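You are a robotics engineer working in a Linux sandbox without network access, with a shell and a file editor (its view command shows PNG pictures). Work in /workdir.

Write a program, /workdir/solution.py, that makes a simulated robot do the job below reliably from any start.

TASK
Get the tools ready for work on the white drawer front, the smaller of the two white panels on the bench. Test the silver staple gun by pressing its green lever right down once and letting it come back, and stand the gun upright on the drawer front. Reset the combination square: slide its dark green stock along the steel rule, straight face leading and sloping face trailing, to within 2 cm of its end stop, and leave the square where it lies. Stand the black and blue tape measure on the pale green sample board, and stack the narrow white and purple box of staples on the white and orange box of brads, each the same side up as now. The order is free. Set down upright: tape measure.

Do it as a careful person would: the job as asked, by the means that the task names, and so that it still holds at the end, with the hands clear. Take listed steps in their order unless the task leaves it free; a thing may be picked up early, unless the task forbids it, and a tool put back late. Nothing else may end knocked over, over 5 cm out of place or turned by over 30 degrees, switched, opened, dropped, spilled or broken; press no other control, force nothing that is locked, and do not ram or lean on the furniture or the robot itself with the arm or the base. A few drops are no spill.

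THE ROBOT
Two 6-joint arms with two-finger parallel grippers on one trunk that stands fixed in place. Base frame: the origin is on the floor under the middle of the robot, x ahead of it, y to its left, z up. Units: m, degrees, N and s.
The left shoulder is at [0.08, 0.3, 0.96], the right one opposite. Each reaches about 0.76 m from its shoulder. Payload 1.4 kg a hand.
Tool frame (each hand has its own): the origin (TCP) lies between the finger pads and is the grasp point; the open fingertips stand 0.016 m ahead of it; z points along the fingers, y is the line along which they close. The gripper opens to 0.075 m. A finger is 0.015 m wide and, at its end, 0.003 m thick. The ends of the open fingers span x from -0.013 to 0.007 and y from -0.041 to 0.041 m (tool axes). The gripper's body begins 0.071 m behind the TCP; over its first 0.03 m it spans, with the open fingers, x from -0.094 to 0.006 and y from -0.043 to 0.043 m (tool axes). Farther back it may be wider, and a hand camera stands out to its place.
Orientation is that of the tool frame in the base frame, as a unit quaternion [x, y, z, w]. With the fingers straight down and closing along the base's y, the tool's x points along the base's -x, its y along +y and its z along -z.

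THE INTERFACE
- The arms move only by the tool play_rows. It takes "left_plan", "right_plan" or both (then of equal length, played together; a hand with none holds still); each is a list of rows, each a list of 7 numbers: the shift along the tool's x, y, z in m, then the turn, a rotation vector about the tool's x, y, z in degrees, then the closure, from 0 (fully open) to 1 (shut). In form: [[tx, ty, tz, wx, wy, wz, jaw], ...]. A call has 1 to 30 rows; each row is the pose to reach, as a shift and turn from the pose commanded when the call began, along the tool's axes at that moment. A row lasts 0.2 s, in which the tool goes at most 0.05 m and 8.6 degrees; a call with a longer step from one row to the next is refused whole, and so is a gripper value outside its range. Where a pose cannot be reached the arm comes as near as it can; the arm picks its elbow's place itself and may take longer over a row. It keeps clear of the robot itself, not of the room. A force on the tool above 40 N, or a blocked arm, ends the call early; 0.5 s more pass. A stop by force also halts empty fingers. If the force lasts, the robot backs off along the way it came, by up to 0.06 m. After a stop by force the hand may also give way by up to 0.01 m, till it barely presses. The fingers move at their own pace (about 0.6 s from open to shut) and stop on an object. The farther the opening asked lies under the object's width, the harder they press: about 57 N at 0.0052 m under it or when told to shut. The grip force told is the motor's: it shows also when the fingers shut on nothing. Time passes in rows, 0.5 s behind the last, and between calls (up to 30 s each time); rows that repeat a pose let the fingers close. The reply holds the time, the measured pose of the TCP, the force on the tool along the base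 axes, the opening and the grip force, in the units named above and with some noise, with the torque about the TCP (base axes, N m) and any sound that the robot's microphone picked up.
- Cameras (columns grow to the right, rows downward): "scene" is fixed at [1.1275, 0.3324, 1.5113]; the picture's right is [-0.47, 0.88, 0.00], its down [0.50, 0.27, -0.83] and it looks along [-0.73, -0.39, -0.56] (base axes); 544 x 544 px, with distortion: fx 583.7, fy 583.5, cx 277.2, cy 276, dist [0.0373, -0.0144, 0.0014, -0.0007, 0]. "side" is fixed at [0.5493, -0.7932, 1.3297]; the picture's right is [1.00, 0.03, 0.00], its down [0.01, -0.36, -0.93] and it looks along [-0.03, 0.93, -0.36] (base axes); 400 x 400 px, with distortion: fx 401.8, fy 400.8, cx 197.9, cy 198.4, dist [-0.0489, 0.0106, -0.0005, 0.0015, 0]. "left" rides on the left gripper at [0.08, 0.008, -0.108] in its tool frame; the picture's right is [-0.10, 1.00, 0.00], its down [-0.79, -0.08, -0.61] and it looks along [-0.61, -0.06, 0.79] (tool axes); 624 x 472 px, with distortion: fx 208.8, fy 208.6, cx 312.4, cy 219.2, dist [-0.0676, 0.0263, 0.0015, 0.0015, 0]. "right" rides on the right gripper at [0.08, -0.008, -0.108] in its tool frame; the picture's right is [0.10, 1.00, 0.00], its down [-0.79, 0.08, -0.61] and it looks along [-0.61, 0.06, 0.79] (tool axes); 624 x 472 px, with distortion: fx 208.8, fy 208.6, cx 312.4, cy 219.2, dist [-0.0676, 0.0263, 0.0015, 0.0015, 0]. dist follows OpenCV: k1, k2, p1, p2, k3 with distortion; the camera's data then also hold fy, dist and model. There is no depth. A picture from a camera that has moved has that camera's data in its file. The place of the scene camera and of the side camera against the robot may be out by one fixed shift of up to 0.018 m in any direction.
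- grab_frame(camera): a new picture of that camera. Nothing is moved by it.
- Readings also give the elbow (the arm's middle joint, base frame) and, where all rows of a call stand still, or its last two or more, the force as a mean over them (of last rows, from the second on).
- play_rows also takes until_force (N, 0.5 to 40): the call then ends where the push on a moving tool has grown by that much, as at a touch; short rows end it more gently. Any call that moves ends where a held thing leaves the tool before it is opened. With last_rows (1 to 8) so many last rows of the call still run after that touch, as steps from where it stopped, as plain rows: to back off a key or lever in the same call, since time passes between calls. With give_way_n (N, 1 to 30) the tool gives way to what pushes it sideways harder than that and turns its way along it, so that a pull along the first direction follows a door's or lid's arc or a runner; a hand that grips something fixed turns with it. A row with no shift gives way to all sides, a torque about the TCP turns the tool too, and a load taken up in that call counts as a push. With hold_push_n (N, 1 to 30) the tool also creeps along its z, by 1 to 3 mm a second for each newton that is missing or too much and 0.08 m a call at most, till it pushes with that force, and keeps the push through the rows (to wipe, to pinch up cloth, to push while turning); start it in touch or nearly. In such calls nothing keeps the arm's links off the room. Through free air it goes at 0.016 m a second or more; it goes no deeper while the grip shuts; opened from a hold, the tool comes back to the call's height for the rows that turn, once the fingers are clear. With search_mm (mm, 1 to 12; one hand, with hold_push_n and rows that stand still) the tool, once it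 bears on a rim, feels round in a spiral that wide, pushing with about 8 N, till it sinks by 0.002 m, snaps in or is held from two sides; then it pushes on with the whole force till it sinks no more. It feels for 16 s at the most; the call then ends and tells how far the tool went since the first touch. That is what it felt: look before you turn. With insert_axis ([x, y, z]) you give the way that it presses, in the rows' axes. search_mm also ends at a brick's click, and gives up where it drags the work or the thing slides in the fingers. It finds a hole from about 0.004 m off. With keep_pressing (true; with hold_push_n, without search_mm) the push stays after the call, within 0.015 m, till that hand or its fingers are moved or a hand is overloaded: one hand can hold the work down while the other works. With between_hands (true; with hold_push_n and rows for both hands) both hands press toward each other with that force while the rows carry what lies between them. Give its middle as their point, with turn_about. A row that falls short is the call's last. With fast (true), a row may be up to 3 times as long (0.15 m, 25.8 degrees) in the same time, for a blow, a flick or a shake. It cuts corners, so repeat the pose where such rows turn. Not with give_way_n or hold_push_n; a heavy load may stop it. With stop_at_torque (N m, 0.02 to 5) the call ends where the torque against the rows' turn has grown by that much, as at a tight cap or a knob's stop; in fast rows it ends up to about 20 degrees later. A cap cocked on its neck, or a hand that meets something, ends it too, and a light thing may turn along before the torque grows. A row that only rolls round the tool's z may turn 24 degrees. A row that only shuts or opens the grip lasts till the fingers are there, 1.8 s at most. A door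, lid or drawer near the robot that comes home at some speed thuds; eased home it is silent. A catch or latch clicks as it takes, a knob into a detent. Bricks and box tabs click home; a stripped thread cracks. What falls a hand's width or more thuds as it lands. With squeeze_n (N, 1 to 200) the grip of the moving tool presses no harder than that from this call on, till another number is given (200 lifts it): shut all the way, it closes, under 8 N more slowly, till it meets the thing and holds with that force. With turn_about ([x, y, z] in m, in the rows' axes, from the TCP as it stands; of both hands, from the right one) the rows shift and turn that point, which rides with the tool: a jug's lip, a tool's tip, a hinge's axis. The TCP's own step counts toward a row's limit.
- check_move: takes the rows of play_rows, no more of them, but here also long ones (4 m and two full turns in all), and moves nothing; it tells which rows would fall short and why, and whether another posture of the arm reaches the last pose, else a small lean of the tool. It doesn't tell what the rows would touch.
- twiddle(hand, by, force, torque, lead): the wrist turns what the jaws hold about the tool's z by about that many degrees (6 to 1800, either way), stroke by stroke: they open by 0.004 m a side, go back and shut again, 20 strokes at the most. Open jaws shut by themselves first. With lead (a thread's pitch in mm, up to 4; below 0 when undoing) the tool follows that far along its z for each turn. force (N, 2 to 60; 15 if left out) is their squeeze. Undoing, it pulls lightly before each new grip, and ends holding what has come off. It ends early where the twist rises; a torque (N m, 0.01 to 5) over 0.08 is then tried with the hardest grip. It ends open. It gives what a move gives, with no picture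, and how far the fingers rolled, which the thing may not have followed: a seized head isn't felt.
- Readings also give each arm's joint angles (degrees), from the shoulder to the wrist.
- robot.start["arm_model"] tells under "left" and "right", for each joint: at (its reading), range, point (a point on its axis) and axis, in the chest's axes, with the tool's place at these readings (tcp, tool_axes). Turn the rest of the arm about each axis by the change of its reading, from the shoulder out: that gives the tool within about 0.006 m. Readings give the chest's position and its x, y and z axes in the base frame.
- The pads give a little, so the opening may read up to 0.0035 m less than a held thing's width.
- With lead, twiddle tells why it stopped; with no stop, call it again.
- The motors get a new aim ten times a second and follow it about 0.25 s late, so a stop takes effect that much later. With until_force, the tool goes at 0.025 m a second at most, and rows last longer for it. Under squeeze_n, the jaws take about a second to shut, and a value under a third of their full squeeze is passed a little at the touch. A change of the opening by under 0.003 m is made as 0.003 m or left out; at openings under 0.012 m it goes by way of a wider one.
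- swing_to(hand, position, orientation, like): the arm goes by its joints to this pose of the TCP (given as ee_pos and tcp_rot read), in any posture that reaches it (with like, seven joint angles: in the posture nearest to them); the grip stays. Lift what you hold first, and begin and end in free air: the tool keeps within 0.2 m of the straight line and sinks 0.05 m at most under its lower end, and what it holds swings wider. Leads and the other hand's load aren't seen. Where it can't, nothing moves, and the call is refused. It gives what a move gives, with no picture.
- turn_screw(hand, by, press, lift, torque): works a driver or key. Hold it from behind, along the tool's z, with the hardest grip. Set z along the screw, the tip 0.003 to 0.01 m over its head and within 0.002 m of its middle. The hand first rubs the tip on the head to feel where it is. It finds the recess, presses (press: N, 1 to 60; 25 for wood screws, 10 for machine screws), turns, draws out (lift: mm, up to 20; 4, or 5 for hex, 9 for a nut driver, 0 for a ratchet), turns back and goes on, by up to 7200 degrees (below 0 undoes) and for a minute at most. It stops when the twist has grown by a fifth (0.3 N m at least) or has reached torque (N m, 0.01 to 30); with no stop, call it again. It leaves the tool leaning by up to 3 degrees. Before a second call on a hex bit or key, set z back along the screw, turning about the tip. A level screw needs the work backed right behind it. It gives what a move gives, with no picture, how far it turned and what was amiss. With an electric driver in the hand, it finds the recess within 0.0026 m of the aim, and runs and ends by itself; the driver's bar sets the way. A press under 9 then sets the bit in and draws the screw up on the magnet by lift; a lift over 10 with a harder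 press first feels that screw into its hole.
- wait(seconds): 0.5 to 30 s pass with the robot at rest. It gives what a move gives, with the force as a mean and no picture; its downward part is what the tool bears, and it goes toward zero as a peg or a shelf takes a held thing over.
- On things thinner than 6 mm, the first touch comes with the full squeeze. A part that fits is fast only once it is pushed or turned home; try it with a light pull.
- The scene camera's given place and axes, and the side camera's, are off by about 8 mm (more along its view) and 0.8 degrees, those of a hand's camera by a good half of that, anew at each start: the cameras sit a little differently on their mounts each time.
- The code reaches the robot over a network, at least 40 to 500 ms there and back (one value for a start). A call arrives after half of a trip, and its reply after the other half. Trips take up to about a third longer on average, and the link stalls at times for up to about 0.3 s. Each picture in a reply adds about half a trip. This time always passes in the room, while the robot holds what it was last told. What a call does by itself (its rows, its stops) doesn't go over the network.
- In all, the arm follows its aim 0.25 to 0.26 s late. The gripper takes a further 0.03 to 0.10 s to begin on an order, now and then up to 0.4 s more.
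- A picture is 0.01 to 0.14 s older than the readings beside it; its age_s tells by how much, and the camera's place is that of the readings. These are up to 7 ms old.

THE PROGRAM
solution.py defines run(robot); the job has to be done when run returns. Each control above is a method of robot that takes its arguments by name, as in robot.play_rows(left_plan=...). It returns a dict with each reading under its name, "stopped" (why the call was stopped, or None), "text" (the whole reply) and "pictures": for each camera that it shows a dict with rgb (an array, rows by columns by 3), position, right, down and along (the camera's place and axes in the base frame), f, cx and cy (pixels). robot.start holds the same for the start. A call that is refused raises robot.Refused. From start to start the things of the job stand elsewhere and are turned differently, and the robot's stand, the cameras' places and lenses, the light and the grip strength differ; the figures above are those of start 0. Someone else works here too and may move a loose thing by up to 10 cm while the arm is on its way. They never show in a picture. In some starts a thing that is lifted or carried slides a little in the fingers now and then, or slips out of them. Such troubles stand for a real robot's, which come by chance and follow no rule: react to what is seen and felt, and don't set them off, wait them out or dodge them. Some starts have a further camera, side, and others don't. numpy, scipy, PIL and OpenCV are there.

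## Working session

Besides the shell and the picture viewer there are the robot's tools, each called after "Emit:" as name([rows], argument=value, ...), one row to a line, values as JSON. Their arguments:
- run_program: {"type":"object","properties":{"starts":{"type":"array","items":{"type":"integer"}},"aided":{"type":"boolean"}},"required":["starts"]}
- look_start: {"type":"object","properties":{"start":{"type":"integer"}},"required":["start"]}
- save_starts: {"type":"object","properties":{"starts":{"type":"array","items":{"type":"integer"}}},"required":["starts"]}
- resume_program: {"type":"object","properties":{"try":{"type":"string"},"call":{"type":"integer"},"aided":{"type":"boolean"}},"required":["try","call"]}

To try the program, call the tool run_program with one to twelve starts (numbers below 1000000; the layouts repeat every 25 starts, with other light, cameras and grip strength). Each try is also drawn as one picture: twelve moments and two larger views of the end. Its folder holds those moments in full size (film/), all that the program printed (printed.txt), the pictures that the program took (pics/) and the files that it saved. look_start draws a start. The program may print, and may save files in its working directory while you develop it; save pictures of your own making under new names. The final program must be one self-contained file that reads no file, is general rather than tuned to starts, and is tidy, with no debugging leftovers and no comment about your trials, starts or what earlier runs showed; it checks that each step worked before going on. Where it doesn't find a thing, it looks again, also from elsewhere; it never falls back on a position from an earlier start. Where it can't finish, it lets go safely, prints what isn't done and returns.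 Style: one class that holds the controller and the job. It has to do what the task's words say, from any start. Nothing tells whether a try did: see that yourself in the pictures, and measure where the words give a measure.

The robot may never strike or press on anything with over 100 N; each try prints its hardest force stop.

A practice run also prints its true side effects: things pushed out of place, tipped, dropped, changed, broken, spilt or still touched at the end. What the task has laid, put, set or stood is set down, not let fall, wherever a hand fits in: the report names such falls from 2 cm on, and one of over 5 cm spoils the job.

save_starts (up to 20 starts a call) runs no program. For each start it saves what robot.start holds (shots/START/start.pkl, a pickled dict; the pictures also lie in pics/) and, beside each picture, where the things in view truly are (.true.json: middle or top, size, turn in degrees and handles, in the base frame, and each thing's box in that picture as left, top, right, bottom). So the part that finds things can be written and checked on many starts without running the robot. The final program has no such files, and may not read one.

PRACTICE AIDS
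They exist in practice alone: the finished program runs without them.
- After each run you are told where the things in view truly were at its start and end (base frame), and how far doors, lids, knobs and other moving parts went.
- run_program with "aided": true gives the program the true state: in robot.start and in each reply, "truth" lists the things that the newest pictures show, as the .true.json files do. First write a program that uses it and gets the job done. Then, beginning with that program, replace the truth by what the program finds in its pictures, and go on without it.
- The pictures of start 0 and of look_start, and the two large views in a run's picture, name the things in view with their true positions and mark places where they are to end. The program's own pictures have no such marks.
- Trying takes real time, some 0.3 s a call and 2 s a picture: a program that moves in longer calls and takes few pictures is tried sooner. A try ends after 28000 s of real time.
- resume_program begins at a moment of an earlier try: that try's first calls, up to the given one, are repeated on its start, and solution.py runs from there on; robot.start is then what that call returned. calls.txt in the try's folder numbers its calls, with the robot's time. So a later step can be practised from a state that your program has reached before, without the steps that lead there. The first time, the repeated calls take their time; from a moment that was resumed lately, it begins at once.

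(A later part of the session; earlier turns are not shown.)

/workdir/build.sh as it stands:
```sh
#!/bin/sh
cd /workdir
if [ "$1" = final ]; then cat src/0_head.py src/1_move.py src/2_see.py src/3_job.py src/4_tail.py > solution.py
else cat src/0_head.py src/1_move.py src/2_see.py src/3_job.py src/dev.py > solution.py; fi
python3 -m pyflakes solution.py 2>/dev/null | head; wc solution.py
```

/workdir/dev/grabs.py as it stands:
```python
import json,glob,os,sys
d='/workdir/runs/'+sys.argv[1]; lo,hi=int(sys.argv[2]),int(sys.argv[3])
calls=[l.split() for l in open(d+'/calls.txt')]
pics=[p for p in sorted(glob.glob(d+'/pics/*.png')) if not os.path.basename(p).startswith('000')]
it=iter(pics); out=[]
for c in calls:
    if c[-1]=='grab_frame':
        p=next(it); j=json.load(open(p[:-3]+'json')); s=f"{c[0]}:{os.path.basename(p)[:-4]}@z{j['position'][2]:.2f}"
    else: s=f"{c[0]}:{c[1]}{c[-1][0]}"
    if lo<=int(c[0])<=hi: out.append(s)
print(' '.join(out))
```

Emit:
resume_program(try="042_start164", call=264, aided=true)

```text
start 164: the program ran to its end; ended at 489 s after 1 calls; force stops 0; side effects: combi square is still touched; picture: runs/043_start164/film.png
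truly, at the start (base frame, m): staple gun lever middle [0.53, -0.175, 0.985], turned to -0.0 degrees (shut 0.0, open 18.0); staple gun middle [0.53, -0.15, 0.942], turned -90.0 degrees; drawer front middle [0.717, -0.008, 0.889], turned -83.0 degrees; tape measure middle [0.423, -0.11, 0.913], turned 85.0 degrees; painted sample board middle [0.53, -0.185, 0.886], turned -90.0 degrees; square stock middle [0.559, 0.091, 0.888], slid to 0.08 (shut 0.0, open 0.18); staple box middle [0.442, 0.096, 0.892], turned -68.0 degrees; brad box middle [0.43, -0.21, 0.895], turned -90.0 degrees; combination square middle [0.52, 0.08, 0.881], turned -90.0 degrees; lamp lead connector middle [0.675, -0.345, 0.884], turned -90.0 degrees; lamp lead middle [0.68, -0.405, 0.883]; lamp lead splice middle [0.68, -0.48, 0.883], turned -90.0 degrees
truly, at the end (base frame, m): staple gun lever middle [0.723, -0.083, 0.984], turned to -0.0 degrees (shut 0.0, open 18.0); staple gun middle [0.72, -0.058, 0.941], turned -83.0 degrees; drawer front middle [0.717, -0.008, 0.889], turned -84.0 degrees; tape measure middle [0.529, -0.184, 0.925], turned 75.0 degrees; painted sample board middle [0.53, -0.184, 0.886], turned -90.0 degrees; square stock middle [0.559, 0.161, 0.888], slid to 0.0212 (shut 0.0, open 0.18); staple box middle [0.429, -0.212, 0.922], turned -59.0 degrees; brad box middle [0.43, -0.21, 0.895], turned -90.0 degrees; combination square middle [0.52, 0.092, 0.881], turned -90.0 degrees; lamp lead connector middle [0.675, -0.345, 0.884], turned -90.0 degrees; third hinge screw middle [0.885, -0.087, 0.914], slid to 0.0 (shut 0.0, open 0.012); fourth hinge screw middle [0.885, -0.133, 0.902], slid to 0.012 (shut 0.0, open 0.012); lamp lead middle [0.68, -0.405, 0.883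]; cordless drill battery right release key middle [0.802, 0.437, 0.906], turned to -0.0 degrees (shut 0.0, open 8.0); impact driver battery left release key middle [0.802, -0.337, 0.906], turned to -0.0 degrees (shut 0.0, open 8.0); cordless drill battery middle [0.78, 0.48, 0.905], turned -10.0 degrees
truly, parts that move: staple gun lever turns from 0 (shut) to 18 (open) degrees: -0 at the start, -0 to 18 on the way, -0 at the end; square stock slides from 0 (shut) to 180 (open) mm: 80 at the start, 21.2 to 80.1 on the way, 21.2 at the end; impact driver battery left release key turns from 0 (shut) to 8 (open) degrees: -0 at the start, -0 to -0 on the way, -0 at the end; fourth hinge screw slides from 0 (shut) to 12 (open) mm: 12 at the start, 12 to 12 on the way, 12 at the end; third hinge screw slides from 0 (shut) to 12 (open) mm: 0 at the start, 0 to 0 on the way, 0 at the end; cordless drill battery right release key turns from 0 (shut) to 8 (open) degrees: -0 at the start, -0 to -0 on the way, -0 at the end
['clock: 488.5', 'left_ee_pos: [0.5123, 0.1444, 0.9084]', 'left_wrist_force: [5.4, -2.2, 6.9]', 'right_ee_pos: [0.518, -0.0403, 0.8962]', 'right_wrist_force: [0.4, 0.1, 10.1]']
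[('square stock', [0.559, 0.161, 0.888], None, 0.0212), ('combination square', [0.52, 0.092, 0.881], -90.0, None)]
```

Emit:
resume_program(try="042_start164", call=274, aided=true)

```text
start 164: the program ran to its end; ended at 498 s after 1 calls; force stops 0; side effects: combi square is still touched; combi square stock is still touched; picture: runs/044_start164/film.png
truly, at the start (base frame, m): staple gun lever middle [0.53, -0.175, 0.985], turned to -0.0 degrees (shut 0.0, open 18.0); staple gun middle [0.53, -0.15, 0.942], turned -90.0 degrees; drawer front middle [0.717, -0.008, 0.889], turned -83.0 degrees; tape measure middle [0.423, -0.11, 0.913], turned 85.0 degrees; painted sample board middle [0.53, -0.185, 0.886], turned -90.0 degrees; square stock middle [0.559, 0.091, 0.888], slid to 0.08 (shut 0.0, open 0.18); staple box middle [0.442, 0.096, 0.892], turned -68.0 degrees; brad box middle [0.43, -0.21, 0.895], turned -90.0 degrees; combination square middle [0.52, 0.08, 0.881], turned -90.0 degrees; lamp lead connector middle [0.675, -0.345, 0.884], turned -90.0 degrees; lamp lead middle [0.68, -0.405, 0.883]; lamp lead splice middle [0.68, -0.48, 0.883], turned -90.0 degrees
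truly, at the end (base frame, m): staple gun lever middle [0.723, -0.083, 0.984], turned to -0.0 degrees (shut 0.0, open 18.0); staple gun middle [0.72, -0.058, 0.941], turned -83.0 degrees; drawer front middle [0.717, -0.008, 0.889], turned -84.0 degrees; tape measure middle [0.529, -0.184, 0.925], turned 75.0 degrees; painted sample board middle [0.53, -0.184, 0.886], turned -90.0 degrees; square stock middle [0.559, 0.163, 0.888], slid to 0.02 (shut 0.0, open 0.18); staple box middle [0.429, -0.212, 0.922], turned -59.0 degrees; brad box middle [0.43, -0.21, 0.895], turned -90.0 degrees; combination square middle [0.52, 0.092, 0.881], turned -90.0 degrees; lamp lead connector middle [0.675, -0.345, 0.884], turned -90.0 degrees; third hinge screw middle [0.885, -0.087, 0.914], slid to 0.0 (shut 0.0, open 0.012); fourth hinge screw middle [0.885, -0.133, 0.902], slid to 0.012 (shut 0.0, open 0.012); lamp lead middle [0.68, -0.405, 0.883]; cordless drill battery right release key middle [0.802, 0.437, 0.906], turned to -0.0 degrees (shut 0.0, open 8.0); impact driver battery left release key middle [0.802, -0.337, 0.906], turned to -0.0 degrees (shut 0.0, open 8.0); cordless drill battery middle [0.78, 0.48, 0.905], turned -10.0 degrees
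truly, parts that move: staple gun lever turns from 0 (shut) to 18 (open) degrees: -0 at the start, -0 to -0 on the way, -0 at the end; square stock slides from 0 (shut) to 180 (open) mm: 80 at the start, 20 to 80 on the way, 20 at the end; third hinge screw slides from 0 (shut) to 12 (open) mm: 0 at the start, 0 to 0 on the way, 0 at the end; fourth hinge screw slides from 0 (shut) to 12 (open) mm: 12 at the start, 12 to 12 on the way, 12 at the end; cordless drill battery right release key turns from 0 (shut) to 8 (open) degrees: -0 at the start, -0 to -0 on the way, -0 at the end; impact driver battery left release key turns from 0 (shut) to 8 (open) degrees: -0 at the start, -0 to -0 on the way, -0 at the end
['clock: 497.3', 'left_ee_pos: [0.5126, 0.1611, 0.9066]', 'left_wrist_force: [3.1, -8.5, 5.6]', 'right_ee_pos: [0.518, -0.0397, 0.8962]', 'right_wrist_force: [0.1, 0.1, 9.7]']
[('square stock', [0.559, 0.163, 0.888], None, 0.02), ('combination square', [0.52, 0.092, 0.881], -90.0, None)]
```

Emit:
resume_program(try="042_start164", call=278, aided=true)

```text
start 164: the program ran to its end; ended at 501 s after 1 calls; force stops 0; side effects: combi square is still touched; combi square stock is still touched; combi square stock does not stay where it was left; picture: runs/045_start164/film.png
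truly, at the start (base frame, m): staple gun lever middle [0.53, -0.175, 0.985], turned to -0.0 degrees (shut 0.0, open 18.0); staple gun middle [0.53, -0.15, 0.942], turned -90.0 degrees; drawer front middle [0.717, -0.008, 0.889], turned -83.0 degrees; tape measure middle [0.423, -0.11, 0.913], turned 85.0 degrees; painted sample board middle [0.53, -0.185, 0.886], turned -90.0 degrees; square stock middle [0.559, 0.091, 0.888], slid to 0.08 (shut 0.0, open 0.18); staple box middle [0.442, 0.096, 0.892], turned -68.0 degrees; brad box middle [0.43, -0.21, 0.895], turned -90.0 degrees; combination square middle [0.52, 0.08, 0.881], turned -90.0 degrees; lamp lead connector middle [0.675, -0.345, 0.884], turned -90.0 degrees; lamp lead middle [0.68, -0.405, 0.883]; lamp lead splice middle [0.68, -0.48, 0.883], turned -90.0 degrees
truly, at the end (base frame, m): staple gun lever middle [0.723, -0.083, 0.984], turned to -0.0 degrees (shut 0.0, open 18.0); staple gun middle [0.72, -0.058, 0.941], turned -83.0 degrees; drawer front middle [0.717, -0.008, 0.889], turned -84.0 degrees; tape measure middle [0.529, -0.184, 0.925], turned 75.0 degrees; painted sample board middle [0.53, -0.184, 0.886], turned -90.0 degrees; square stock middle [0.558, 0.173, 0.888], slid to 0.0172 (shut 0.0, open 0.18); staple box middle [0.429, -0.212, 0.922], turned -59.0 degrees; brad box middle [0.43, -0.21, 0.895], turned -90.0 degrees; combination square middle [0.519, 0.099, 0.881], turned -90.0 degrees; lamp lead connector middle [0.675, -0.345, 0.884], turned -90.0 degrees; third hinge screw middle [0.885, -0.087, 0.914], slid to 0.0 (shut 0.0, open 0.012); fourth hinge screw middle [0.885, -0.133, 0.902], slid to 0.012 (shut 0.0, open 0.012); cordless drill battery right release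 key middle [0.802, 0.437, 0.906], turned to -0.0 degrees (shut 0.0, open 8.0); lamp lead middle [0.68, -0.405, 0.883]; cordless drill battery middle [0.78, 0.48, 0.905], turned -10.0 degrees; impact driver battery left release key middle [0.802, -0.337, 0.906], turned to -0.0 degrees (shut 0.0, open 8.0)
truly, parts that move: staple gun lever turns from 0 (shut) to 18 (open) degrees: -0 at the start, -0 to -0 on the way, -0 at the end; square stock slides from 0 (shut) to 180 (open) mm: 80 at the start, 17.2 to 80 on the way, 17.2 at the end; third hinge screw slides from 0 (shut) to 12 (open) mm: 0 at the start, 0 to 0 on the way, 0 at the end; fourth hinge screw slides from 0 (shut) to 12 (open) mm: 12 at the start, 12 to 12 on the way, 12 at the end; cordless drill battery right release key turns from 0 (shut) to 8 (open) degrees: -0 at the start, -0 to -0 on the way, -0 at the end; impact driver battery left release key turns from 0 (shut) to 8 (open) degrees: -0 at the start, -0 to -0 on the way, -0 at the end
['clock: 500.4', 'left_ee_pos: [0.5111, 0.1708, 0.9072]', 'left_wrist_force: [2.8, -8.3, 5.6]', 'right_ee_pos: [0.5183, -0.0345, 0.8962]', 'right_wrist_force: [-0.9, 0.8, 8.3]']
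[('square stock', [0.558, 0.173, 0.888], None, 0.0173), ('combination square', [0.519, 0.099, 0.881], -90.0, None)]
```

Emit:
resume_program(try="042_start164", call=280, aided=true)

```text
start 164: the program ran to its end; ended at 503 s after 1 calls; force stops 0; side effects: combi square is still touched; picture: runs/046_start164/film.png
truly, at the start (base frame, m): staple gun lever middle [0.53, -0.175, 0.985], turned to -0.0 degrees (shut 0.0, open 18.0); staple gun middle [0.53, -0.15, 0.942], turned -90.0 degrees; drawer front middle [0.717, -0.008, 0.889], turned -83.0 degrees; tape measure middle [0.423, -0.11, 0.913], turned 85.0 degrees; painted sample board middle [0.53, -0.185, 0.886], turned -90.0 degrees; square stock middle [0.559, 0.091, 0.888], slid to 0.08 (shut 0.0, open 0.18); staple box middle [0.442, 0.096, 0.892], turned -68.0 degrees; brad box middle [0.43, -0.21, 0.895], turned -90.0 degrees; combination square middle [0.52, 0.08, 0.881], turned -90.0 degrees; lamp lead connector middle [0.675, -0.345, 0.884], turned -90.0 degrees; lamp lead middle [0.68, -0.405, 0.883]; lamp lead splice middle [0.68, -0.48, 0.883], turned -90.0 degrees
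truly, at the end (base frame, m): staple gun lever middle [0.723, -0.083, 0.984], turned to -0.0 degrees (shut 0.0, open 18.0); staple gun middle [0.72, -0.058, 0.941], turned -83.0 degrees; drawer front middle [0.717, -0.008, 0.889], turned -84.0 degrees; tape measure middle [0.529, -0.184, 0.925], turned 75.0 degrees; painted sample board middle [0.53, -0.184, 0.886], turned -90.0 degrees; square stock middle [0.558, 0.173, 0.888], slid to 0.0169 (shut 0.0, open 0.18); staple box middle [0.429, -0.212, 0.922], turned -59.0 degrees; brad box middle [0.43, -0.21, 0.895], turned -90.0 degrees; combination square middle [0.519, 0.099, 0.881], turned -89.0 degrees; lamp lead connector middle [0.675, -0.345, 0.884], turned -90.0 degrees; third hinge screw middle [0.885, -0.087, 0.914], slid to 0.0 (shut 0.0, open 0.012); fourth hinge screw middle [0.885, -0.133, 0.902], slid to 0.012 (shut 0.0, open 0.012); cordless drill battery right release key middle [0.802, 0.437, 0.906], turned to -0.0 degrees (shut 0.0, open 8.0); lamp lead middle [0.68, -0.405, 0.883]; cordless drill battery middle [0.78, 0.48, 0.905], turned -10.0 degrees; impact driver battery left release key middle [0.802, -0.337, 0.906], turned to -0.0 degrees (shut 0.0, open 8.0)
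truly, parts that move: staple gun lever turns from 0 (shut) to 18 (open) degrees: -0 at the start, -0 to -0 on the way, -0 at the end; square stock slides from 0 (shut) to 180 (open) mm: 80 at the start, 16.9 to 80 on the way, 16.9 at the end; third hinge screw slides from 0 (shut) to 12 (open) mm: 0 at the start, 0 to 0 on the way, 0 at the end; fourth hinge screw slides from 0 (shut) to 12 (open) mm: 12 at the start, 12 to 12 on the way, 12 at the end; cordless drill battery right release key turns from 0 (shut) to 8 (open) degrees: -0 at the start, -0 to -0 on the way, -0 at the end; impact driver battery left release key turns from 0 (shut) to 8 (open) degrees: -0 at the start, -0 to -0 on the way, -0 at the end
['clock: 502.8', 'left_ee_pos: [0.5131, 0.1645, 0.9086]', 'left_wrist_force: [-7.0, 3.8, -0.5]', 'right_ee_pos: [0.5183, -0.0345, 0.8961]', 'right_wrist_force: [-1.2, 0.2, 9.0]']
[('square stock', [0.558, 0.173, 0.888], None, 0.0169), ('combination square', [0.519, 0.099, 0.881], -89.0, None)]
```

```bash
cd /workdir && cp backup/final_042.py solution.py; awk '/ reset_square/{f=1} f' runs/029_start139/notes.txt | cut -c1-210 | head -40
```

```text
 289.9 reset_square
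 295.7   look#54 rule step [-0.5  1.5 -1.3] [ 0.  -0.2  0.3] at [126.6   2.7  59.8] | fro 1.00 sto 0.85 boa 1.00 rul 0.89 tap 0.91 
 297.8   look#55 rule step [-0.1  0.4 -0. ] [0.  0.  0.1] at [126.    2.3  28.6] | fro 1.00 sto 0.78 boa 0.99 rul 0.90 tap 0.85 
 300.3   move r z 16.1 F [ -0.  -0. -11.] err [-2.3 -2.9 -2.4] defl [-0.  -3.5 -2.2 -1.6  2.9  0.7] Fz 10.8 w 0.0 [0.559, 0.091, 0.888] 0.08 t [0.52, 0.08, 0.881]
 304.0   look#56 stock step [ 1.   0.1 -1.2] [-0.1 -0.   0. ] at [ 6.3 -7.7 70. ] | fro 0.97 sto 0.79 rul 0.99 
 306.1   look#57 stock step [ 1.1 -0.5 -0.2] [ 0.  -0.  -0.1] at [  4.5 -10.6  36.9] | sto 0.67 rul 1.00 
 308.1   move l z 25.4 F [-0. -0. -5.] err [-3.6 -0.3 -0.3] defl [-0.2 -1.2 -1.2  0.3  0.4 -0.1] Fz 6.1 w 0.0749 [0.559, 0.091, 0.888] 0.08 t [0.52, 0.08, 0.881]
 308.1   shows 0.369
 310.3   move l z 24.0 F [ 0.   4.5 -5. ] err [-6.5 -0.4 -1.8] defl [-1.6 -1.6 -0.7 -2.8 -3.7 -1.1] Fz 5.4 w 0.0749 [0.559, 0.091, 0.888] 0.0797 t [0.52, 0.08, 0.881]
 310.3   shows 0.371
 312.3   move l z 21.7 F [ 0.   5.5 -5. ] err [-9.2 -5.4 -4. ] defl [-2.3 -0.9 -1.8 -2.6 -5.4 -1.6] Fz 5.2 w 0.0749 [0.56, 0.095, 0.888] 0.0756 t [0.521, 0.08, 0.881]
 312.3   shows 0.373
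 314.5   move l z 22.4 F [ 0.   5.5 -5. ] err [-9.1  1.8 -3.4] defl [-1.7 -0.7 -2.2 -1.3 -5.2 -1.1] Fz 5.7 w 0.0749 [0.56, 0.122, 0.888] 0.0486 t [0.521, 0.081, 0.881]
 314.5   shows 0.374
 316.7   move l z 22.5 F [ 0.   5.5 -5. ] err [-8.7 -2.2 -3.3] defl [-2.1 -1.  -1.6 -2.1 -4.9 -1.2] Fz 5.8 w 0.0749 [0.56, 0.14, 0.888] 0.0311 t [0.521, 0.081, 0.881]
 316.7   shows 0.389
 318.7   move l z 22.8 F [ 0.  6. -5.] err [-9.5  1.7 -2.9] defl [-2.1 -0.7 -2.1 -1.  -4.9 -1.4] Fz 6.2 w 0.0749 [0.56, 0.167, 0.888] 0.0046 t [0.521, 0.081, 0.881]
 318.7   shows 0.390
 320.7   move l z 25.4 F [0. 0. 0.] err [-4.7 -1.2 -0.3] defl [ 0.1 -0.6  0.6  0.5 -0.9  0.4] Fz 0.2 w 0.0749 [0.56, 0.167, 0.888] 0.0043 t [0.521, 0.081, 0.881]
 328.3   move r z 19.5 F [0. 0. 0.] err [0.1 0.6 1. ] defl [-0.   0.6 -0.6  0.4  0.1 -0.3] Fz 1.5 w 0.0 [0.56, 0.167, 0.888] 0.0043 t [0.521, 0.081, 0.881]
 352.1 survey#64 (0,) 2s fro 1.00 sto 0.92 bra 0.76 boa 1.00 rul 0.86 gun 0.96 tap 0.86 sta 0.89  gun [ 5.4 -4.8] boa [ 4.9 -4.3] fro [ 2.3 -3.2] rul [ 3.6 -3.7] tap [ 4.8 -4.3] sta [ 4.8 -4.1] bra [ 4.4 -4. ] 
```

```bash
cd /workdir && cmp solution.py backup/final_042.py; python3 dev/grabs.py 042_start164 180 240; sh build.sh
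```

```text
180:215_left@z0.97 181:342.7p 182:217_left@z0.97 183:344.6p 184:347.9p 185:349.6p 186:351.3p 187:353.0p 188:354.3p 189:356.8p 190:359.5p 191:364.7p 192:366.8p 193:229_right@z1.20 194:369.0p 195:231_right@z1.14 196:371.0p 197:233_right@z1.16 198:374.4p 199:376.5p 200:237_left@z1.20 201:378.7p 202:239_left@z1.14 203:380.7p 204:241_left@z1.16 205:383.9p 206:390.3p 207:244_right@z1.02 208:392.9p 209:246_right@z0.99 210:395.8p 211:399.5p 212:250_left@z1.02 213:402.1p 214:405.4p 215:253_left@z0.99 216:407.1p 217:410.5p 218:412.4p 219:257_right@z0.98 220:414.8p 221:259_right@z0.98 222:417.0p 223:262_right@z0.98 224:419.4p 225:264_right@z0.98 226:421.8p 227:266_right@z0.98 228:424.0p 229:268_right@z0.98 230:425.5p 231:270_right@z0.98 232:427.9p 233:430.4p 234:433.5p 235:435.8p 236:438.3p 237:442.0p 238:444.1p 239:279_right@z1.20 240:446.3p
 1446  9377 79927 solution.py
```

```bash
cd /workdir; ls; ls backup | tail -20; cat build.sh; cp solution.py /tmp/dev_solution.py; sh build.sh final; cmp solution.py backup/final_042.py && echo same; wc -l solution.py
```

```text
backup
build.sh
dev
pics
runs
shots
solution.py
src
src_aided
start0
view
final_032.py
final_042.py
src_019
src_023
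src_026
src_029
src_032
src_042
#!/bin/sh
cd /workdir
if [ "$1" = final ]; then cat src/0_head.py src/1_move.py src/2_see.py src/3_job.py src/4_tail.py > solution.py
else cat src/0_head.py src/1_move.py src/2_see.py src/3_job.py src/dev.py > solution.py; fi
python3 -m pyflakes solution.py 2>/dev/null | head; wc solution.py
 1342  8670 73101 solution.py
same
1342 solution.py
```

```bash
cd /workdir; cat src/3_job.py
```

```text
    # ---------------------------------------------------------------- taking and setting down

    def home_in(self, hand, name, poses, opening):
        """Takes the open fingers through poses in a thing's frame and looks at the thing from each."""
        planned = self.things[name]
        self.opening[hand] = opening
        self.travel(hand, self.joints_for(hand, planned @ poses[0]))
        for pose in poses[1:]:
            if not self.inspect(hand, name) or np.linalg.norm((self.things[name] - planned)[:3, 3]) > 0.015:
                raise RuntimeError(f"the {name} isn't where it was")
            self.glide(hand, self.things[name] @ pose, 0.05)
        self.settle(hand)
        self.inspect(hand, name)
        pose = self.things[name] @ poses[-1]
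        if np.linalg.norm((self.true_pose(hand) - pose)[:3, 3]) > 0.002:
            self.glide(hand, pose, 0.04)
            self.settle(hand)

    def shut_on(self, hand, name):
        opening = self.opening[hand]
        if abs(self.grip(hand, 0) - THICKNESS[name]) > 0.006:
            self.grip(hand, opening)
            raise RuntimeError(f"the fingers didn't close on the {name}")

    def take(self, hand, name):
        opening = self.opening[hand]
        self.shut_on(hand, name)
        origin = self.things.pop(name)
        in_hand = np.linalg.inv(self.true_pose(hand)) @ origin
        if name != "gun":  # the pads draw a light thing to their middle and square it up
            across = in_hand[:3, 1]
            in_hand = turn(np.degrees(np.cross(across, np.sign(across[1]) * Y))) @ in_hand
            in_hand[1, 3] = 0
        self.held[hand] = name, in_hand, origin, opening

    def bearing(self, hand):
        """Force and torque with which the hand carries what it holds."""
        name, in_hand, *_ = self.held[hand]
        tool = self.true_pose(hand)
        middle = apply(tool @ in_hand, [GUN_BALANCE if name == "gun" else 0, 0, 0.03])
        force = WEIGHT[name] * Z
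        return np.r_[force, np.cross(middle - tool[:3, 3], force)]

    def carry(self, hand, pose, speed=0.06, push=None):
        """Takes the held thing straight to a pose of its own."""
        self.glide(hand, pose @ np.linalg.inv(self.held[hand][1]), speed, push)
        self.check_hold(hand)

    def check_hold(self, hand):
        name = self.held[hand][0]
        if self.reading[hand + "_width"] < THICKNESS[name] - 0.006:
            raise RuntimeError(f"the {name} slipped out of the fingers")

    def set_down(self, hand, place):
        """Lowers the held thing until the hand no longer follows, eases off and lets go."""
        self.carry(hand, shift(0.005 * Z) @ place, 0.03)
        for depth in np.arange(0.001, 0.05, 0.006):
            height = self.true_pose(hand)[2, 3]
            self.carry(hand, shift(-depth * Z) @ place, 0.02, np.zeros(6))
            if height - self.true_pose(hand)[2, 3] < 0.003:
                break
        self.carry(hand, shift((self.miss(hand)[2] - 0.002 - depth) * Z) @ place, 0.04)
        self.let_go(hand, place)

    def hoist(self, hand, place):
        """Stands the held gun on a place in one move, as an arm at rest under it counts as blocked."""
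        in_hand, load = self.held[hand][1], self.bearing(hand)
        start, tool = self.true_pose(hand) @ in_hand, np.linalg.inv(in_hand)
        raised = shift((BENCH + 0.033 - start[2, 3]) * Z) @ start
        aims = []
        for pose, push, count in ((shift(0.002 * Z) @ start, load, 4), (raised, load, 3),
                                  (shift(0.021 * Z) @ place, load, 12), (shift(0.001 * Z) @ place, load, 5),
                                  (shift(-0.002 * Z) @ place, np.zeros(6), 5)):
            aims += self.aims_along(hand, self.line(hand, pose @ tool), 0, push, count)
        self.send(hand, aims + aims[-1:])
        self.check_hold(hand)
        if self.miss(hand)[2] > 0.0075:
            raise RuntimeError("the gun came down on something too high")
        self.let_go(hand, place)
        self.glide(hand, place @ tool @ turn(X, 7), 0.04)  # lifts the wrist over what stands behind it

    def let_go(self, hand, place):
        name, _, _, opening = self.held.pop(hand)
        self.expect(name, place)
        self.grip(hand, opening)

    def spot_below(self, hand):
        """The place on the bench right under the held thing, and whether it can be set down there."""
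        name, in_hand, _, opening = self.held[hand]
        here = self.true_pose(hand) @ in_hand
        spot = shift([*here[:2, 3], BENCH]) @ turn(Z, heading(here))
        joints = self.inverse(hand, spot @ np.linalg.inv(in_hand))
        return spot, min(self.gap_of_load(name, spot), self.clearance(hand, joints, opening)) > 0.003

    def withdraw(self, hand):
        """Draws the hand back from where it worked and parks it; what it holds is set down first."""
        if hand in self.held:
            name, in_hand, origin, _ = self.held[hand]
            here = self.true_pose(hand) @ in_hand
            spot, free = self.spot_below(hand)
            if self.reading[hand + "_width"] < THICKNESS[name] - 0.006:
                del self.held[hand]
                self.expect(name, spot, UNKNOWN["thing"])
            elif name == "gun":
                self.hoist(hand, origin)
            elif free:
                self.set_down(hand, spot)
            else:
                height = max(here[2, 3], origin[2, 3] + 0.015)
                self.carry(hand, shift((height - here[2, 3]) * Z) @ here, 0.04, self.bearing(hand))
                self.carry(hand, shift((height - origin[2, 3]) * Z) @ origin)
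                self.set_down(hand, origin)
        if np.abs(self.goal[hand] - PARKED).max() > 1:
            pose = self.forward(hand, self.goal[hand])
            if self.push[hand].any():
                self.glide(hand, pose, push=np.zeros(6))
            if pose[2, 3] < BENCH + 0.15:
                self.glide(hand, shift(0.004 * Z) @ pose @ shift(-0.06 * Z), 0.05)
            self.travel(hand, PARKED)

    def recover(self):
        """Frees and parks both hands after a mishap; a load that can't be moved is let go on the spot."""
        for hand in SIDE:
            for attempt in range(4):
                with suppress(*self.mishaps):
                    if attempt == 3 and hand in self.held:
                        self.let_go(hand, self.spot_below(hand)[0])
                    self.withdraw(hand)
                    break

    # ---------------------------------------------------------------- moving a small thing

    def gap_of_load(self, name, poses):
        """Least distance of a carried thing from the others, for each of its poses."""
        x0, x1, y0, y1 = np.array(SOLIDS[name][0][:4]) / 1000
        points = [(x, y, 0) for x in np.linspace(x0, x1, 7) for y in (y0, y1)]
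        return self.gap_to_things(apply(poses, points), 0, (name, "bench"))

    def plan_transfer(self, name, places, costs):
        """Cheapest way to take a thing to one of the places: cost, hand, grasp, opening, place, lift."""
        start = self.things[name]
        options = []
        for hand, side, tilt, (height, opening, awkward) in product(
                SIDE, (1, -1), np.arange(-52.5, 53, 7.5), GRIPS[name]):
            pointing = apply(turn(Y, tilt), -Z)
            middle = height + FINGERTIP * (1 if name == "tape" else -pointing[2])
            grasp = tool_pose(middle * Z, pointing, side * Y) @ shift(0.002 * X)
            (pick,), (lean,) = self.reach(hand, start @ grasp, 2)
            if lean > 10 or self.room(pick) < 2:
                continue
            ends = self.inverse(hand, shift([[[0, 0, 0]], [[0, 0, 0.015]]]) @ places @ grasp)
            room = self.room(ends).min(0)
            cost = (costs + awkward + abs(tilt) / 45 + lean / 4 + np.maximum(10 - room, 0) / 5
                    + max(8 - self.room(pick), 0) / 10 + np.abs(ends[0, :, 4]) / 90
                    + np.abs(wrap(heading(places) - heading(start))) / 120
                    + np.abs(ends[0, :, 5] - pick[5]) / 240)
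            cost[room < 1] = np.inf
            options += [(cost[i], hand, grasp, opening, places[i], np.array([pick, ends[0, i]]))
                        for i in np.argsort(cost)[:3] if room[i] > 1]
        best, beneath = (np.inf,), (name, "bench", "board", "rule", "brads" if name == "staples" else None)
        for cost, hand, grasp, opening, place, ends in sorted(options, key=lambda option: option[0]):
            if cost > best[0]:
                break
            level = blend(start, shift((start[2, 3] - place[2, 3]) * Z) @ place, np.linspace(0, 1, 12))
            lifts = max(place[2, 3] - start[2, 3], 0) + np.array([0.015, 0.03, 0.045, 0.06, 0.085])
            lift = next((lift for lift in lifts if self.gap_of_load(name, shift(lift * Z) @ level).min() > 0.008),
                        lifts[-1])
            way, leans = self.reach(hand, shift(lift * Z) @ level @ grasp)
            if np.abs(np.diff(way, axis=0)).max() > 35 or self.room(way).min() < 0 or leans.max() > 20:
                continue
            gap = min(self.clearance(hand, np.vstack([ends, way]), width, beneath).min()
                      for width in (opening, THICKNESS[name]))
            ways_in = self.forward(hand, ends)[:, None] @ shift(np.outer([0, -0.015, -0.035], Z))
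            low = self.clearance(hand, self.reach(hand, ways_in)[0], opening, (name,)).min()
            cost += (leans.max() / 20 + max(0.015 - gap, 0) / 0.004 + max(0.003 - low, 0) / 0.001
                     + 60 * (lift - lifts[0]))
            if gap > 0.002 and cost < best[0]:
                best = cost, hand, grasp, opening, place, lift
        return best

    def relay_places(self, name, target):
        """Free places on the bench between a thing and where it has to go, with their costs."""
        start, row = self.things[name], max(self.things["board"][0, 3] - 0.1, target[0, 3] - 0.1)
        places = np.array([shift([row + x, y, BENCH]) @ turn(Z, angle)
                           for x in (0, 0.015) for angle in range(0, 360, 30)
                           for y in np.linspace(start[1, 3], target[1, 3], 12)])
        ends = np.linspace(-0.035, 0.035, 5)[:, None] * X + 0.01 * Z
        free = self.gap_to_things(apply(places, ends), 0.02, (name, "bench")) > 0.02
        costs = 20 * np.abs(places[:, 1, 3] - target[1, 3]) + np.abs(wrap(heading(places) - 90, 180)) / 45
        return places, np.where(free, costs, np.inf)

    def move_thing(self, name, support, spots, costs):
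        """Puts a thing on one of the spots of its support, or first on the bench if that is too far."""
        places = self.things[support] @ spots
        plan = self.plan_transfer(name, places, costs)
        if plan[0] > 4.5 and "board" not in self.lost:
            relay = self.plan_transfer(name, *self.relay_places(name, places[0]))
            if relay[0] < plan[0] + 3:
                self.transfer(name, "board", *relay[1:])
                plan = self.plan_transfer(name, self.things[support] @ spots, costs)
        if plan[0] == np.inf:
            raise RuntimeError(f"there is no way to move the {name}")
        self.transfer(name, support, *plan[1:])

    def transfer(self, name, landmark, hand, grasp, opening, place, lift):
        """Carries a thing to a place on or beside a landmark, with a look at both at every stage."""
        spot = np.linalg.inv(self.things[landmark]) @ place
        self.home_in(hand, name, grasp @ shift(np.outer([-0.065, -0.035, 0], Z)), opening)
        start = self.things[name]
        self.take(hand, name)
        self.carry(hand, shift(0.004 * Z) @ start, push=self.bearing(hand))
        raised, gripped = shift(lift * Z) @ start, self.held[hand][1]
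        for part in np.linspace(0, 1, 2 + int(np.linalg.norm((place - start)[:2, 3]) / 0.045)):
            self.carry(hand, blend(raised, shift((raised - place)[2, 3] * Z) @ place, part))
            self.inspect(hand, landmark)
            place = self.things[landmark] @ spot
            if np.linalg.norm((self.held[hand][1] - gripped)[:3, 3]) > 0.01 and self.spot_below(hand)[1]:
                raise RuntimeError(f"the {name} slid down in the fingers")
        if landmark in self.lost:
            raise RuntimeError(f"the {landmark} isn't where it was")
        self.carry(hand, shift(0.012 * Z) @ place, 0.04)
        self.settle(hand)
        self.set_down(hand, place)
        self.withdraw(hand)

    # ---------------------------------------------------------------- the steps of the job

    def test_gun(self):
        """Pinches the end of the lever, so the gun can't tip, and presses it to its stop."""
        hand, arm = "right", 0.120
        end = np.array([LEVER_PIVOT + arm, 0, LEVER_HEIGHT])
        for lean in range(40):
            pointing = apply(turn(X, lean), -Z)
            grasp = tool_pose(end - 0.009 * pointing / -pointing[2], pointing, Y)
            if self.room(self.inverse(hand, shift(0.006 * Z) @ self.things["gun"] @ grasp)) > 1:
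                break
        self.home_in(hand, "gun", grasp @ shift(np.outer([-0.05, -0.025, 0], Z)), 0.06)
        self.shut_on(hand, "lever")
        start, thuds = self.true_pose(hand), self.thuds
        self.goal[hand] = self.read_joints(hand)
        inward, axis = -self.things["gun"][:3, 0], self.things["gun"][:3, 1]

        def pressed(drop):
            angle = min(drop / 0.052, 1) * LEVER_TRAVEL
            return displace(start, np.r_[arm * (1 - np.cos(np.radians(angle))) * inward - drop * Z,
                                         1.1 * angle * axis])

        down = 0.35 * np.tan(np.radians(lean)) * axis - Z  # a push partly along the fingers spares the wrist
        last, drop = 4, 0
        try:
            for force in (8, 12, 16, 19, 21.5, *range(23, 30)):
                home = self.thuds > thuds and drop > 0.035
                deeper = min(drop + 0.002 * (force - last), 0.06)
                push = np.r_[force * (0.3 * min(deeper / 0.052, 1) * inward + down), 0.65 * min(force / 12, 1) * axis]
                aims = self.aims_along(hand, self.line(hand, pressed(deeper)), 0.04, push)
                joints = self.read_joints(hand)
                self.send(hand, np.clip(aims + aims[-1:], joints - STRAIN, joints + STRAIN))
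                last, drop = force, start[2, 3] - self.true_pose(hand)[2, 3]
                self.check_strain(hand)
                if home:
                    break
            self.glide(hand, [pressed(drop / 2), pressed(0.002)], 0.04, np.zeros(6))
        finally:
            self.gun_tested = drop > (0.035 if self.thuds > thuds else 0.041)
            self.expect("gun", self.things["gun"])
            self.grip(hand, 0.06)
        self.withdraw(hand)

    def stand_gun(self):
        """Takes the gun by its lever with a level hand and stands it in the drawer front's panel."""
        hand, opening = "right", 0.036
        options = []
        for along, slant in product((-0.005, 0.002, 0.009, 0.016), range(-5, 21, 5)):
            pointing = apply(turn(Z, slant), Y)
            grasp = tool_pose([GUN_BALANCE + along, 0, LEVER_HEIGHT] + 0.018 * pointing, pointing, Z)
            way = self.inverse(hand, self.things["gun"] @ grasp @ shift(np.outer([0, -0.02, -0.04, -0.06], Z)))
            gap = self.clearance(hand, way, opening).min()
            aside = self.clearance(hand, way, opening, ("gun",)).min()
            cost = 1000 * (max(0.010 - gap, 0) + max(0.018 - aside, 0) / 2) + abs(slant - 5) / 5 + 200 * abs(along)
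            options.append((cost, grasp))
        grasp = min(options, key=lambda option: option[0])[1]
        way_in = [shift(up * Z) @ grasp @ turn(X, dip) @ shift(-back * Z)
                  for up, dip, back in ((0.006, 10, 0.075), (0.003, 5, 0.05), (0, 0, 0))]
        self.home_in(hand, "gun", way_in, opening)
        if "front" in self.lost:
            raise RuntimeError("the drawer front isn't where it was")
        start, front = self.things["gun"], self.things["front"]
        places = front @ turn(Z, 180 * (front[1, 0] > 0)) @ shift(
            [[along, 0.004, TOPS["front"]] for along in (0.05, 0.07, 0.025, 0)])
        place = max(places, key=lambda place: min(0.012, self.clearance(
            hand, self.inverse(hand, blend(shift(0.03 * Z) @ start, place, np.linspace(0.5, 1, 6)) @ grasp),
            opening, ("gun", "front")).min()))
        self.take(hand, "gun")
        self.hoist(hand, place)
        self.withdraw(hand)

    def stand_tape(self):
        spots = np.array([shift([x, y, TOPS["board"]]) @ turn(Z, angle) for x in (0, -0.04, 0.04)
                          for y in (0, -0.015, 0.015) for angle in range(0, 360, 15)])
        costs = 10 * np.hypot(spots[:, 0, 3], 2 * spots[:, 1, 3])
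        if "rule" in self.things:  # leaves room for the hand that will pin the rule
            apart = (self.things["board"] @ spots - self.things["rule"] @ shift(0.12 * X))[:, :2, 3]
            costs += 100 * np.maximum(0.13 - np.linalg.norm(apart, axis=1), 0)
        self.move_thing("tape", "board", spots, costs)

    def stack_boxes(self):
        spots = shift(TOPS["brads"] * Z) @ turn(Z, np.arange(0, 360, 15))
        self.move_thing("staples", "brads", spots, np.abs(wrap(heading(spots), 180)) / 45)

    def slide_left(self):
        """How far the stock is from its end stop."""
        return END_STOP + (np.linalg.inv(self.things["rule"]) @ self.things["stock"])[0, 3]

    def fingertip_on(self, hand, name, point, slant, opening):
        """Pose of an outward leaning hand, in a thing's frame, that has a fingertip on a point."""
        for lean in range(10, 60):
            pose = (tool_pose(point, [slant, np.tan(np.radians(lean)), -1], -X)
                    @ shift([-0.005, opening / 2, -FINGERTIP]))
            if self.room(self.inverse(hand, shift(0.02 * Z) @ self.things[name] @ pose)) > 5:
                break
        return pose

    def touch_down(self, hand, name, pose, opening, force):
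        self.home_in(hand, name, shift(np.outer([0.045, 0.012], Z)) @ pose, opening)
        self.glide(hand, self.things[name] @ pose, 0.03, np.r_[-force * Z, 0, 0, 0])

    def rule_shows(self):
        """How much whiter than the bench beside it the right camera sees the rule's pinned end."""
        view = self.picture("right")
        self.place_camera(view)
        points = np.array([[(x, y + side, 0.003) for x, y in product((0.138, 0.141, 0.144), (-0.006, -0.002))]
                           for side in (0, -0.02)])
        on, beside = self.colours(view, self.project(view, apply(self.things["rule"], points))).mean(1)
        return (on - beside) @ TONES["white"]

    def reset_square(self):
        """Pins the rule with the right hand and draws the stock along with a finger of the left."""
        hook = self.fingertip_on("left", "stock", [0.038, -0.006, 0.003], -0.2, WIDEST)
        pins = [self.fingertip_on("right", "rule", [x, 0, 0.003], slant, 0)
                for x, slant in ((0.12, -0.42), (0.11, -0.45))]
        gaps = self.clearance("right", self.inverse("right", self.things["rule"] @ pins), 0, ("bench", "rule"))
        self.touch_down("right", "rule", pins[gaps.clip(max=0.014).argmax()], 0, 11)
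        self.touch_down("left", "stock", hook, WIDEST, 5)
        shown = self.rule_shows()
        stock, way, slid = self.things["stock"], self.slide_left() - 0.006, 0
        start, along, gap = self.forward("left", self.goal["left"]), -stock[:3, 0], 0.013
        try:
            for part, force in ((0, 4.5), (0.15, 5.5), (0.4, 5.5), (0.7, 5.5), (1, 6), (1, 7), (1, 8.5)):
                self.glide("left", shift((gap + part * way) * along) @ start, 0.03,
                           np.r_[force * along - 5 * Z, 0, 0, 0])
                if self.miss("left")[2] > 0.005:
                    raise RuntimeError("the finger rode up over the stock")
                if self.rule_shows() < shown / 3:
                    raise RuntimeError("the rule slid along with the stock")
                slid = part * way + self.miss("left") @ along
                if slid > way - 0.003:
                    break
            self.glide("left", shift((slid + 0.008) * along) @ start, push=np.zeros(6))
        finally:
            self.expect("stock", shift(slid * along) @ stock)
        self.withdraw("left")
        self.withdraw("right")

    # ---------------------------------------------------------------- the job

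    def rests_on(self, name, support, within):
        """Whether a thing was seen upright on a support, no farther than this from its middle."""
        if {name, support} & self.lost:
            return False
        offset = (np.linalg.inv(self.things[support]) @ self.things[name])[:3, 3] - TOPS[support] * Z
        return (abs(offset) < [*within, 0.006]).all()

    def work_left(self):
        """The steps that aren't done: their words, the things they need, and their methods."""
        steps = [("test the staple gun", {"gun"}, self.test_gun, self.gun_tested),
                 ("stand the gun on the drawer front", {"gun", "front"}, self.stand_gun,
                  self.rests_on("gun", "front", (0.09, 0.02))),
                 ("stand the tape on the sample board", {"tape", "board"}, self.stand_tape,
                  self.rests_on("tape", "board", (0.065, 0.03))),
                 ("stack the staples on the brads", {"staples", "brads"}, self.stack_boxes,
                  self.rests_on("staples", "brads", (0.015, 0.012))),
                 ("reset the square", {"rule", "stock"}, self.reset_square,
                  not {"rule", "stock"} & self.lost and self.slide_left() < 0.015)]
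        return [step[:3] for step in steps if not step[3]]

    def look_around(self):
        """Surveys the bench, again from other places as long as something is missing."""
        for swing in (0, 14, -18):
            self.survey(swing)
            if not self.lost:
                break

    def work(self):
        for hand in SIDE:
            self.glide(hand, shift([-0.02, 0, 0.12]) @ self.read_pose(hand), 0.15)
            self.drive(hand, PARKED, 0.15)
        tried = []
        while True:
            self.look_around()
            steps = [(words, step) for words, needs, step in self.work_left()
                     if not needs & self.lost and tried.count(words) < 5]
            if not steps:
                return
            words, step = steps[0]
            tried.append(words)
            try:
                step()
            except self.mishaps as mishap:
                print(f"Trying to {words}: {mishap}.")
                self.recover()

    def run(self):
        try:
            self.work()
        except self.mishaps as mishap:
            print(f"Giving up: {mishap}.")
            self.recover()
        left = [words for words, *_ in self.work_left()]
        print("Not done: " + "; ".join(left) + "." if left else "The tools are ready.")
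```

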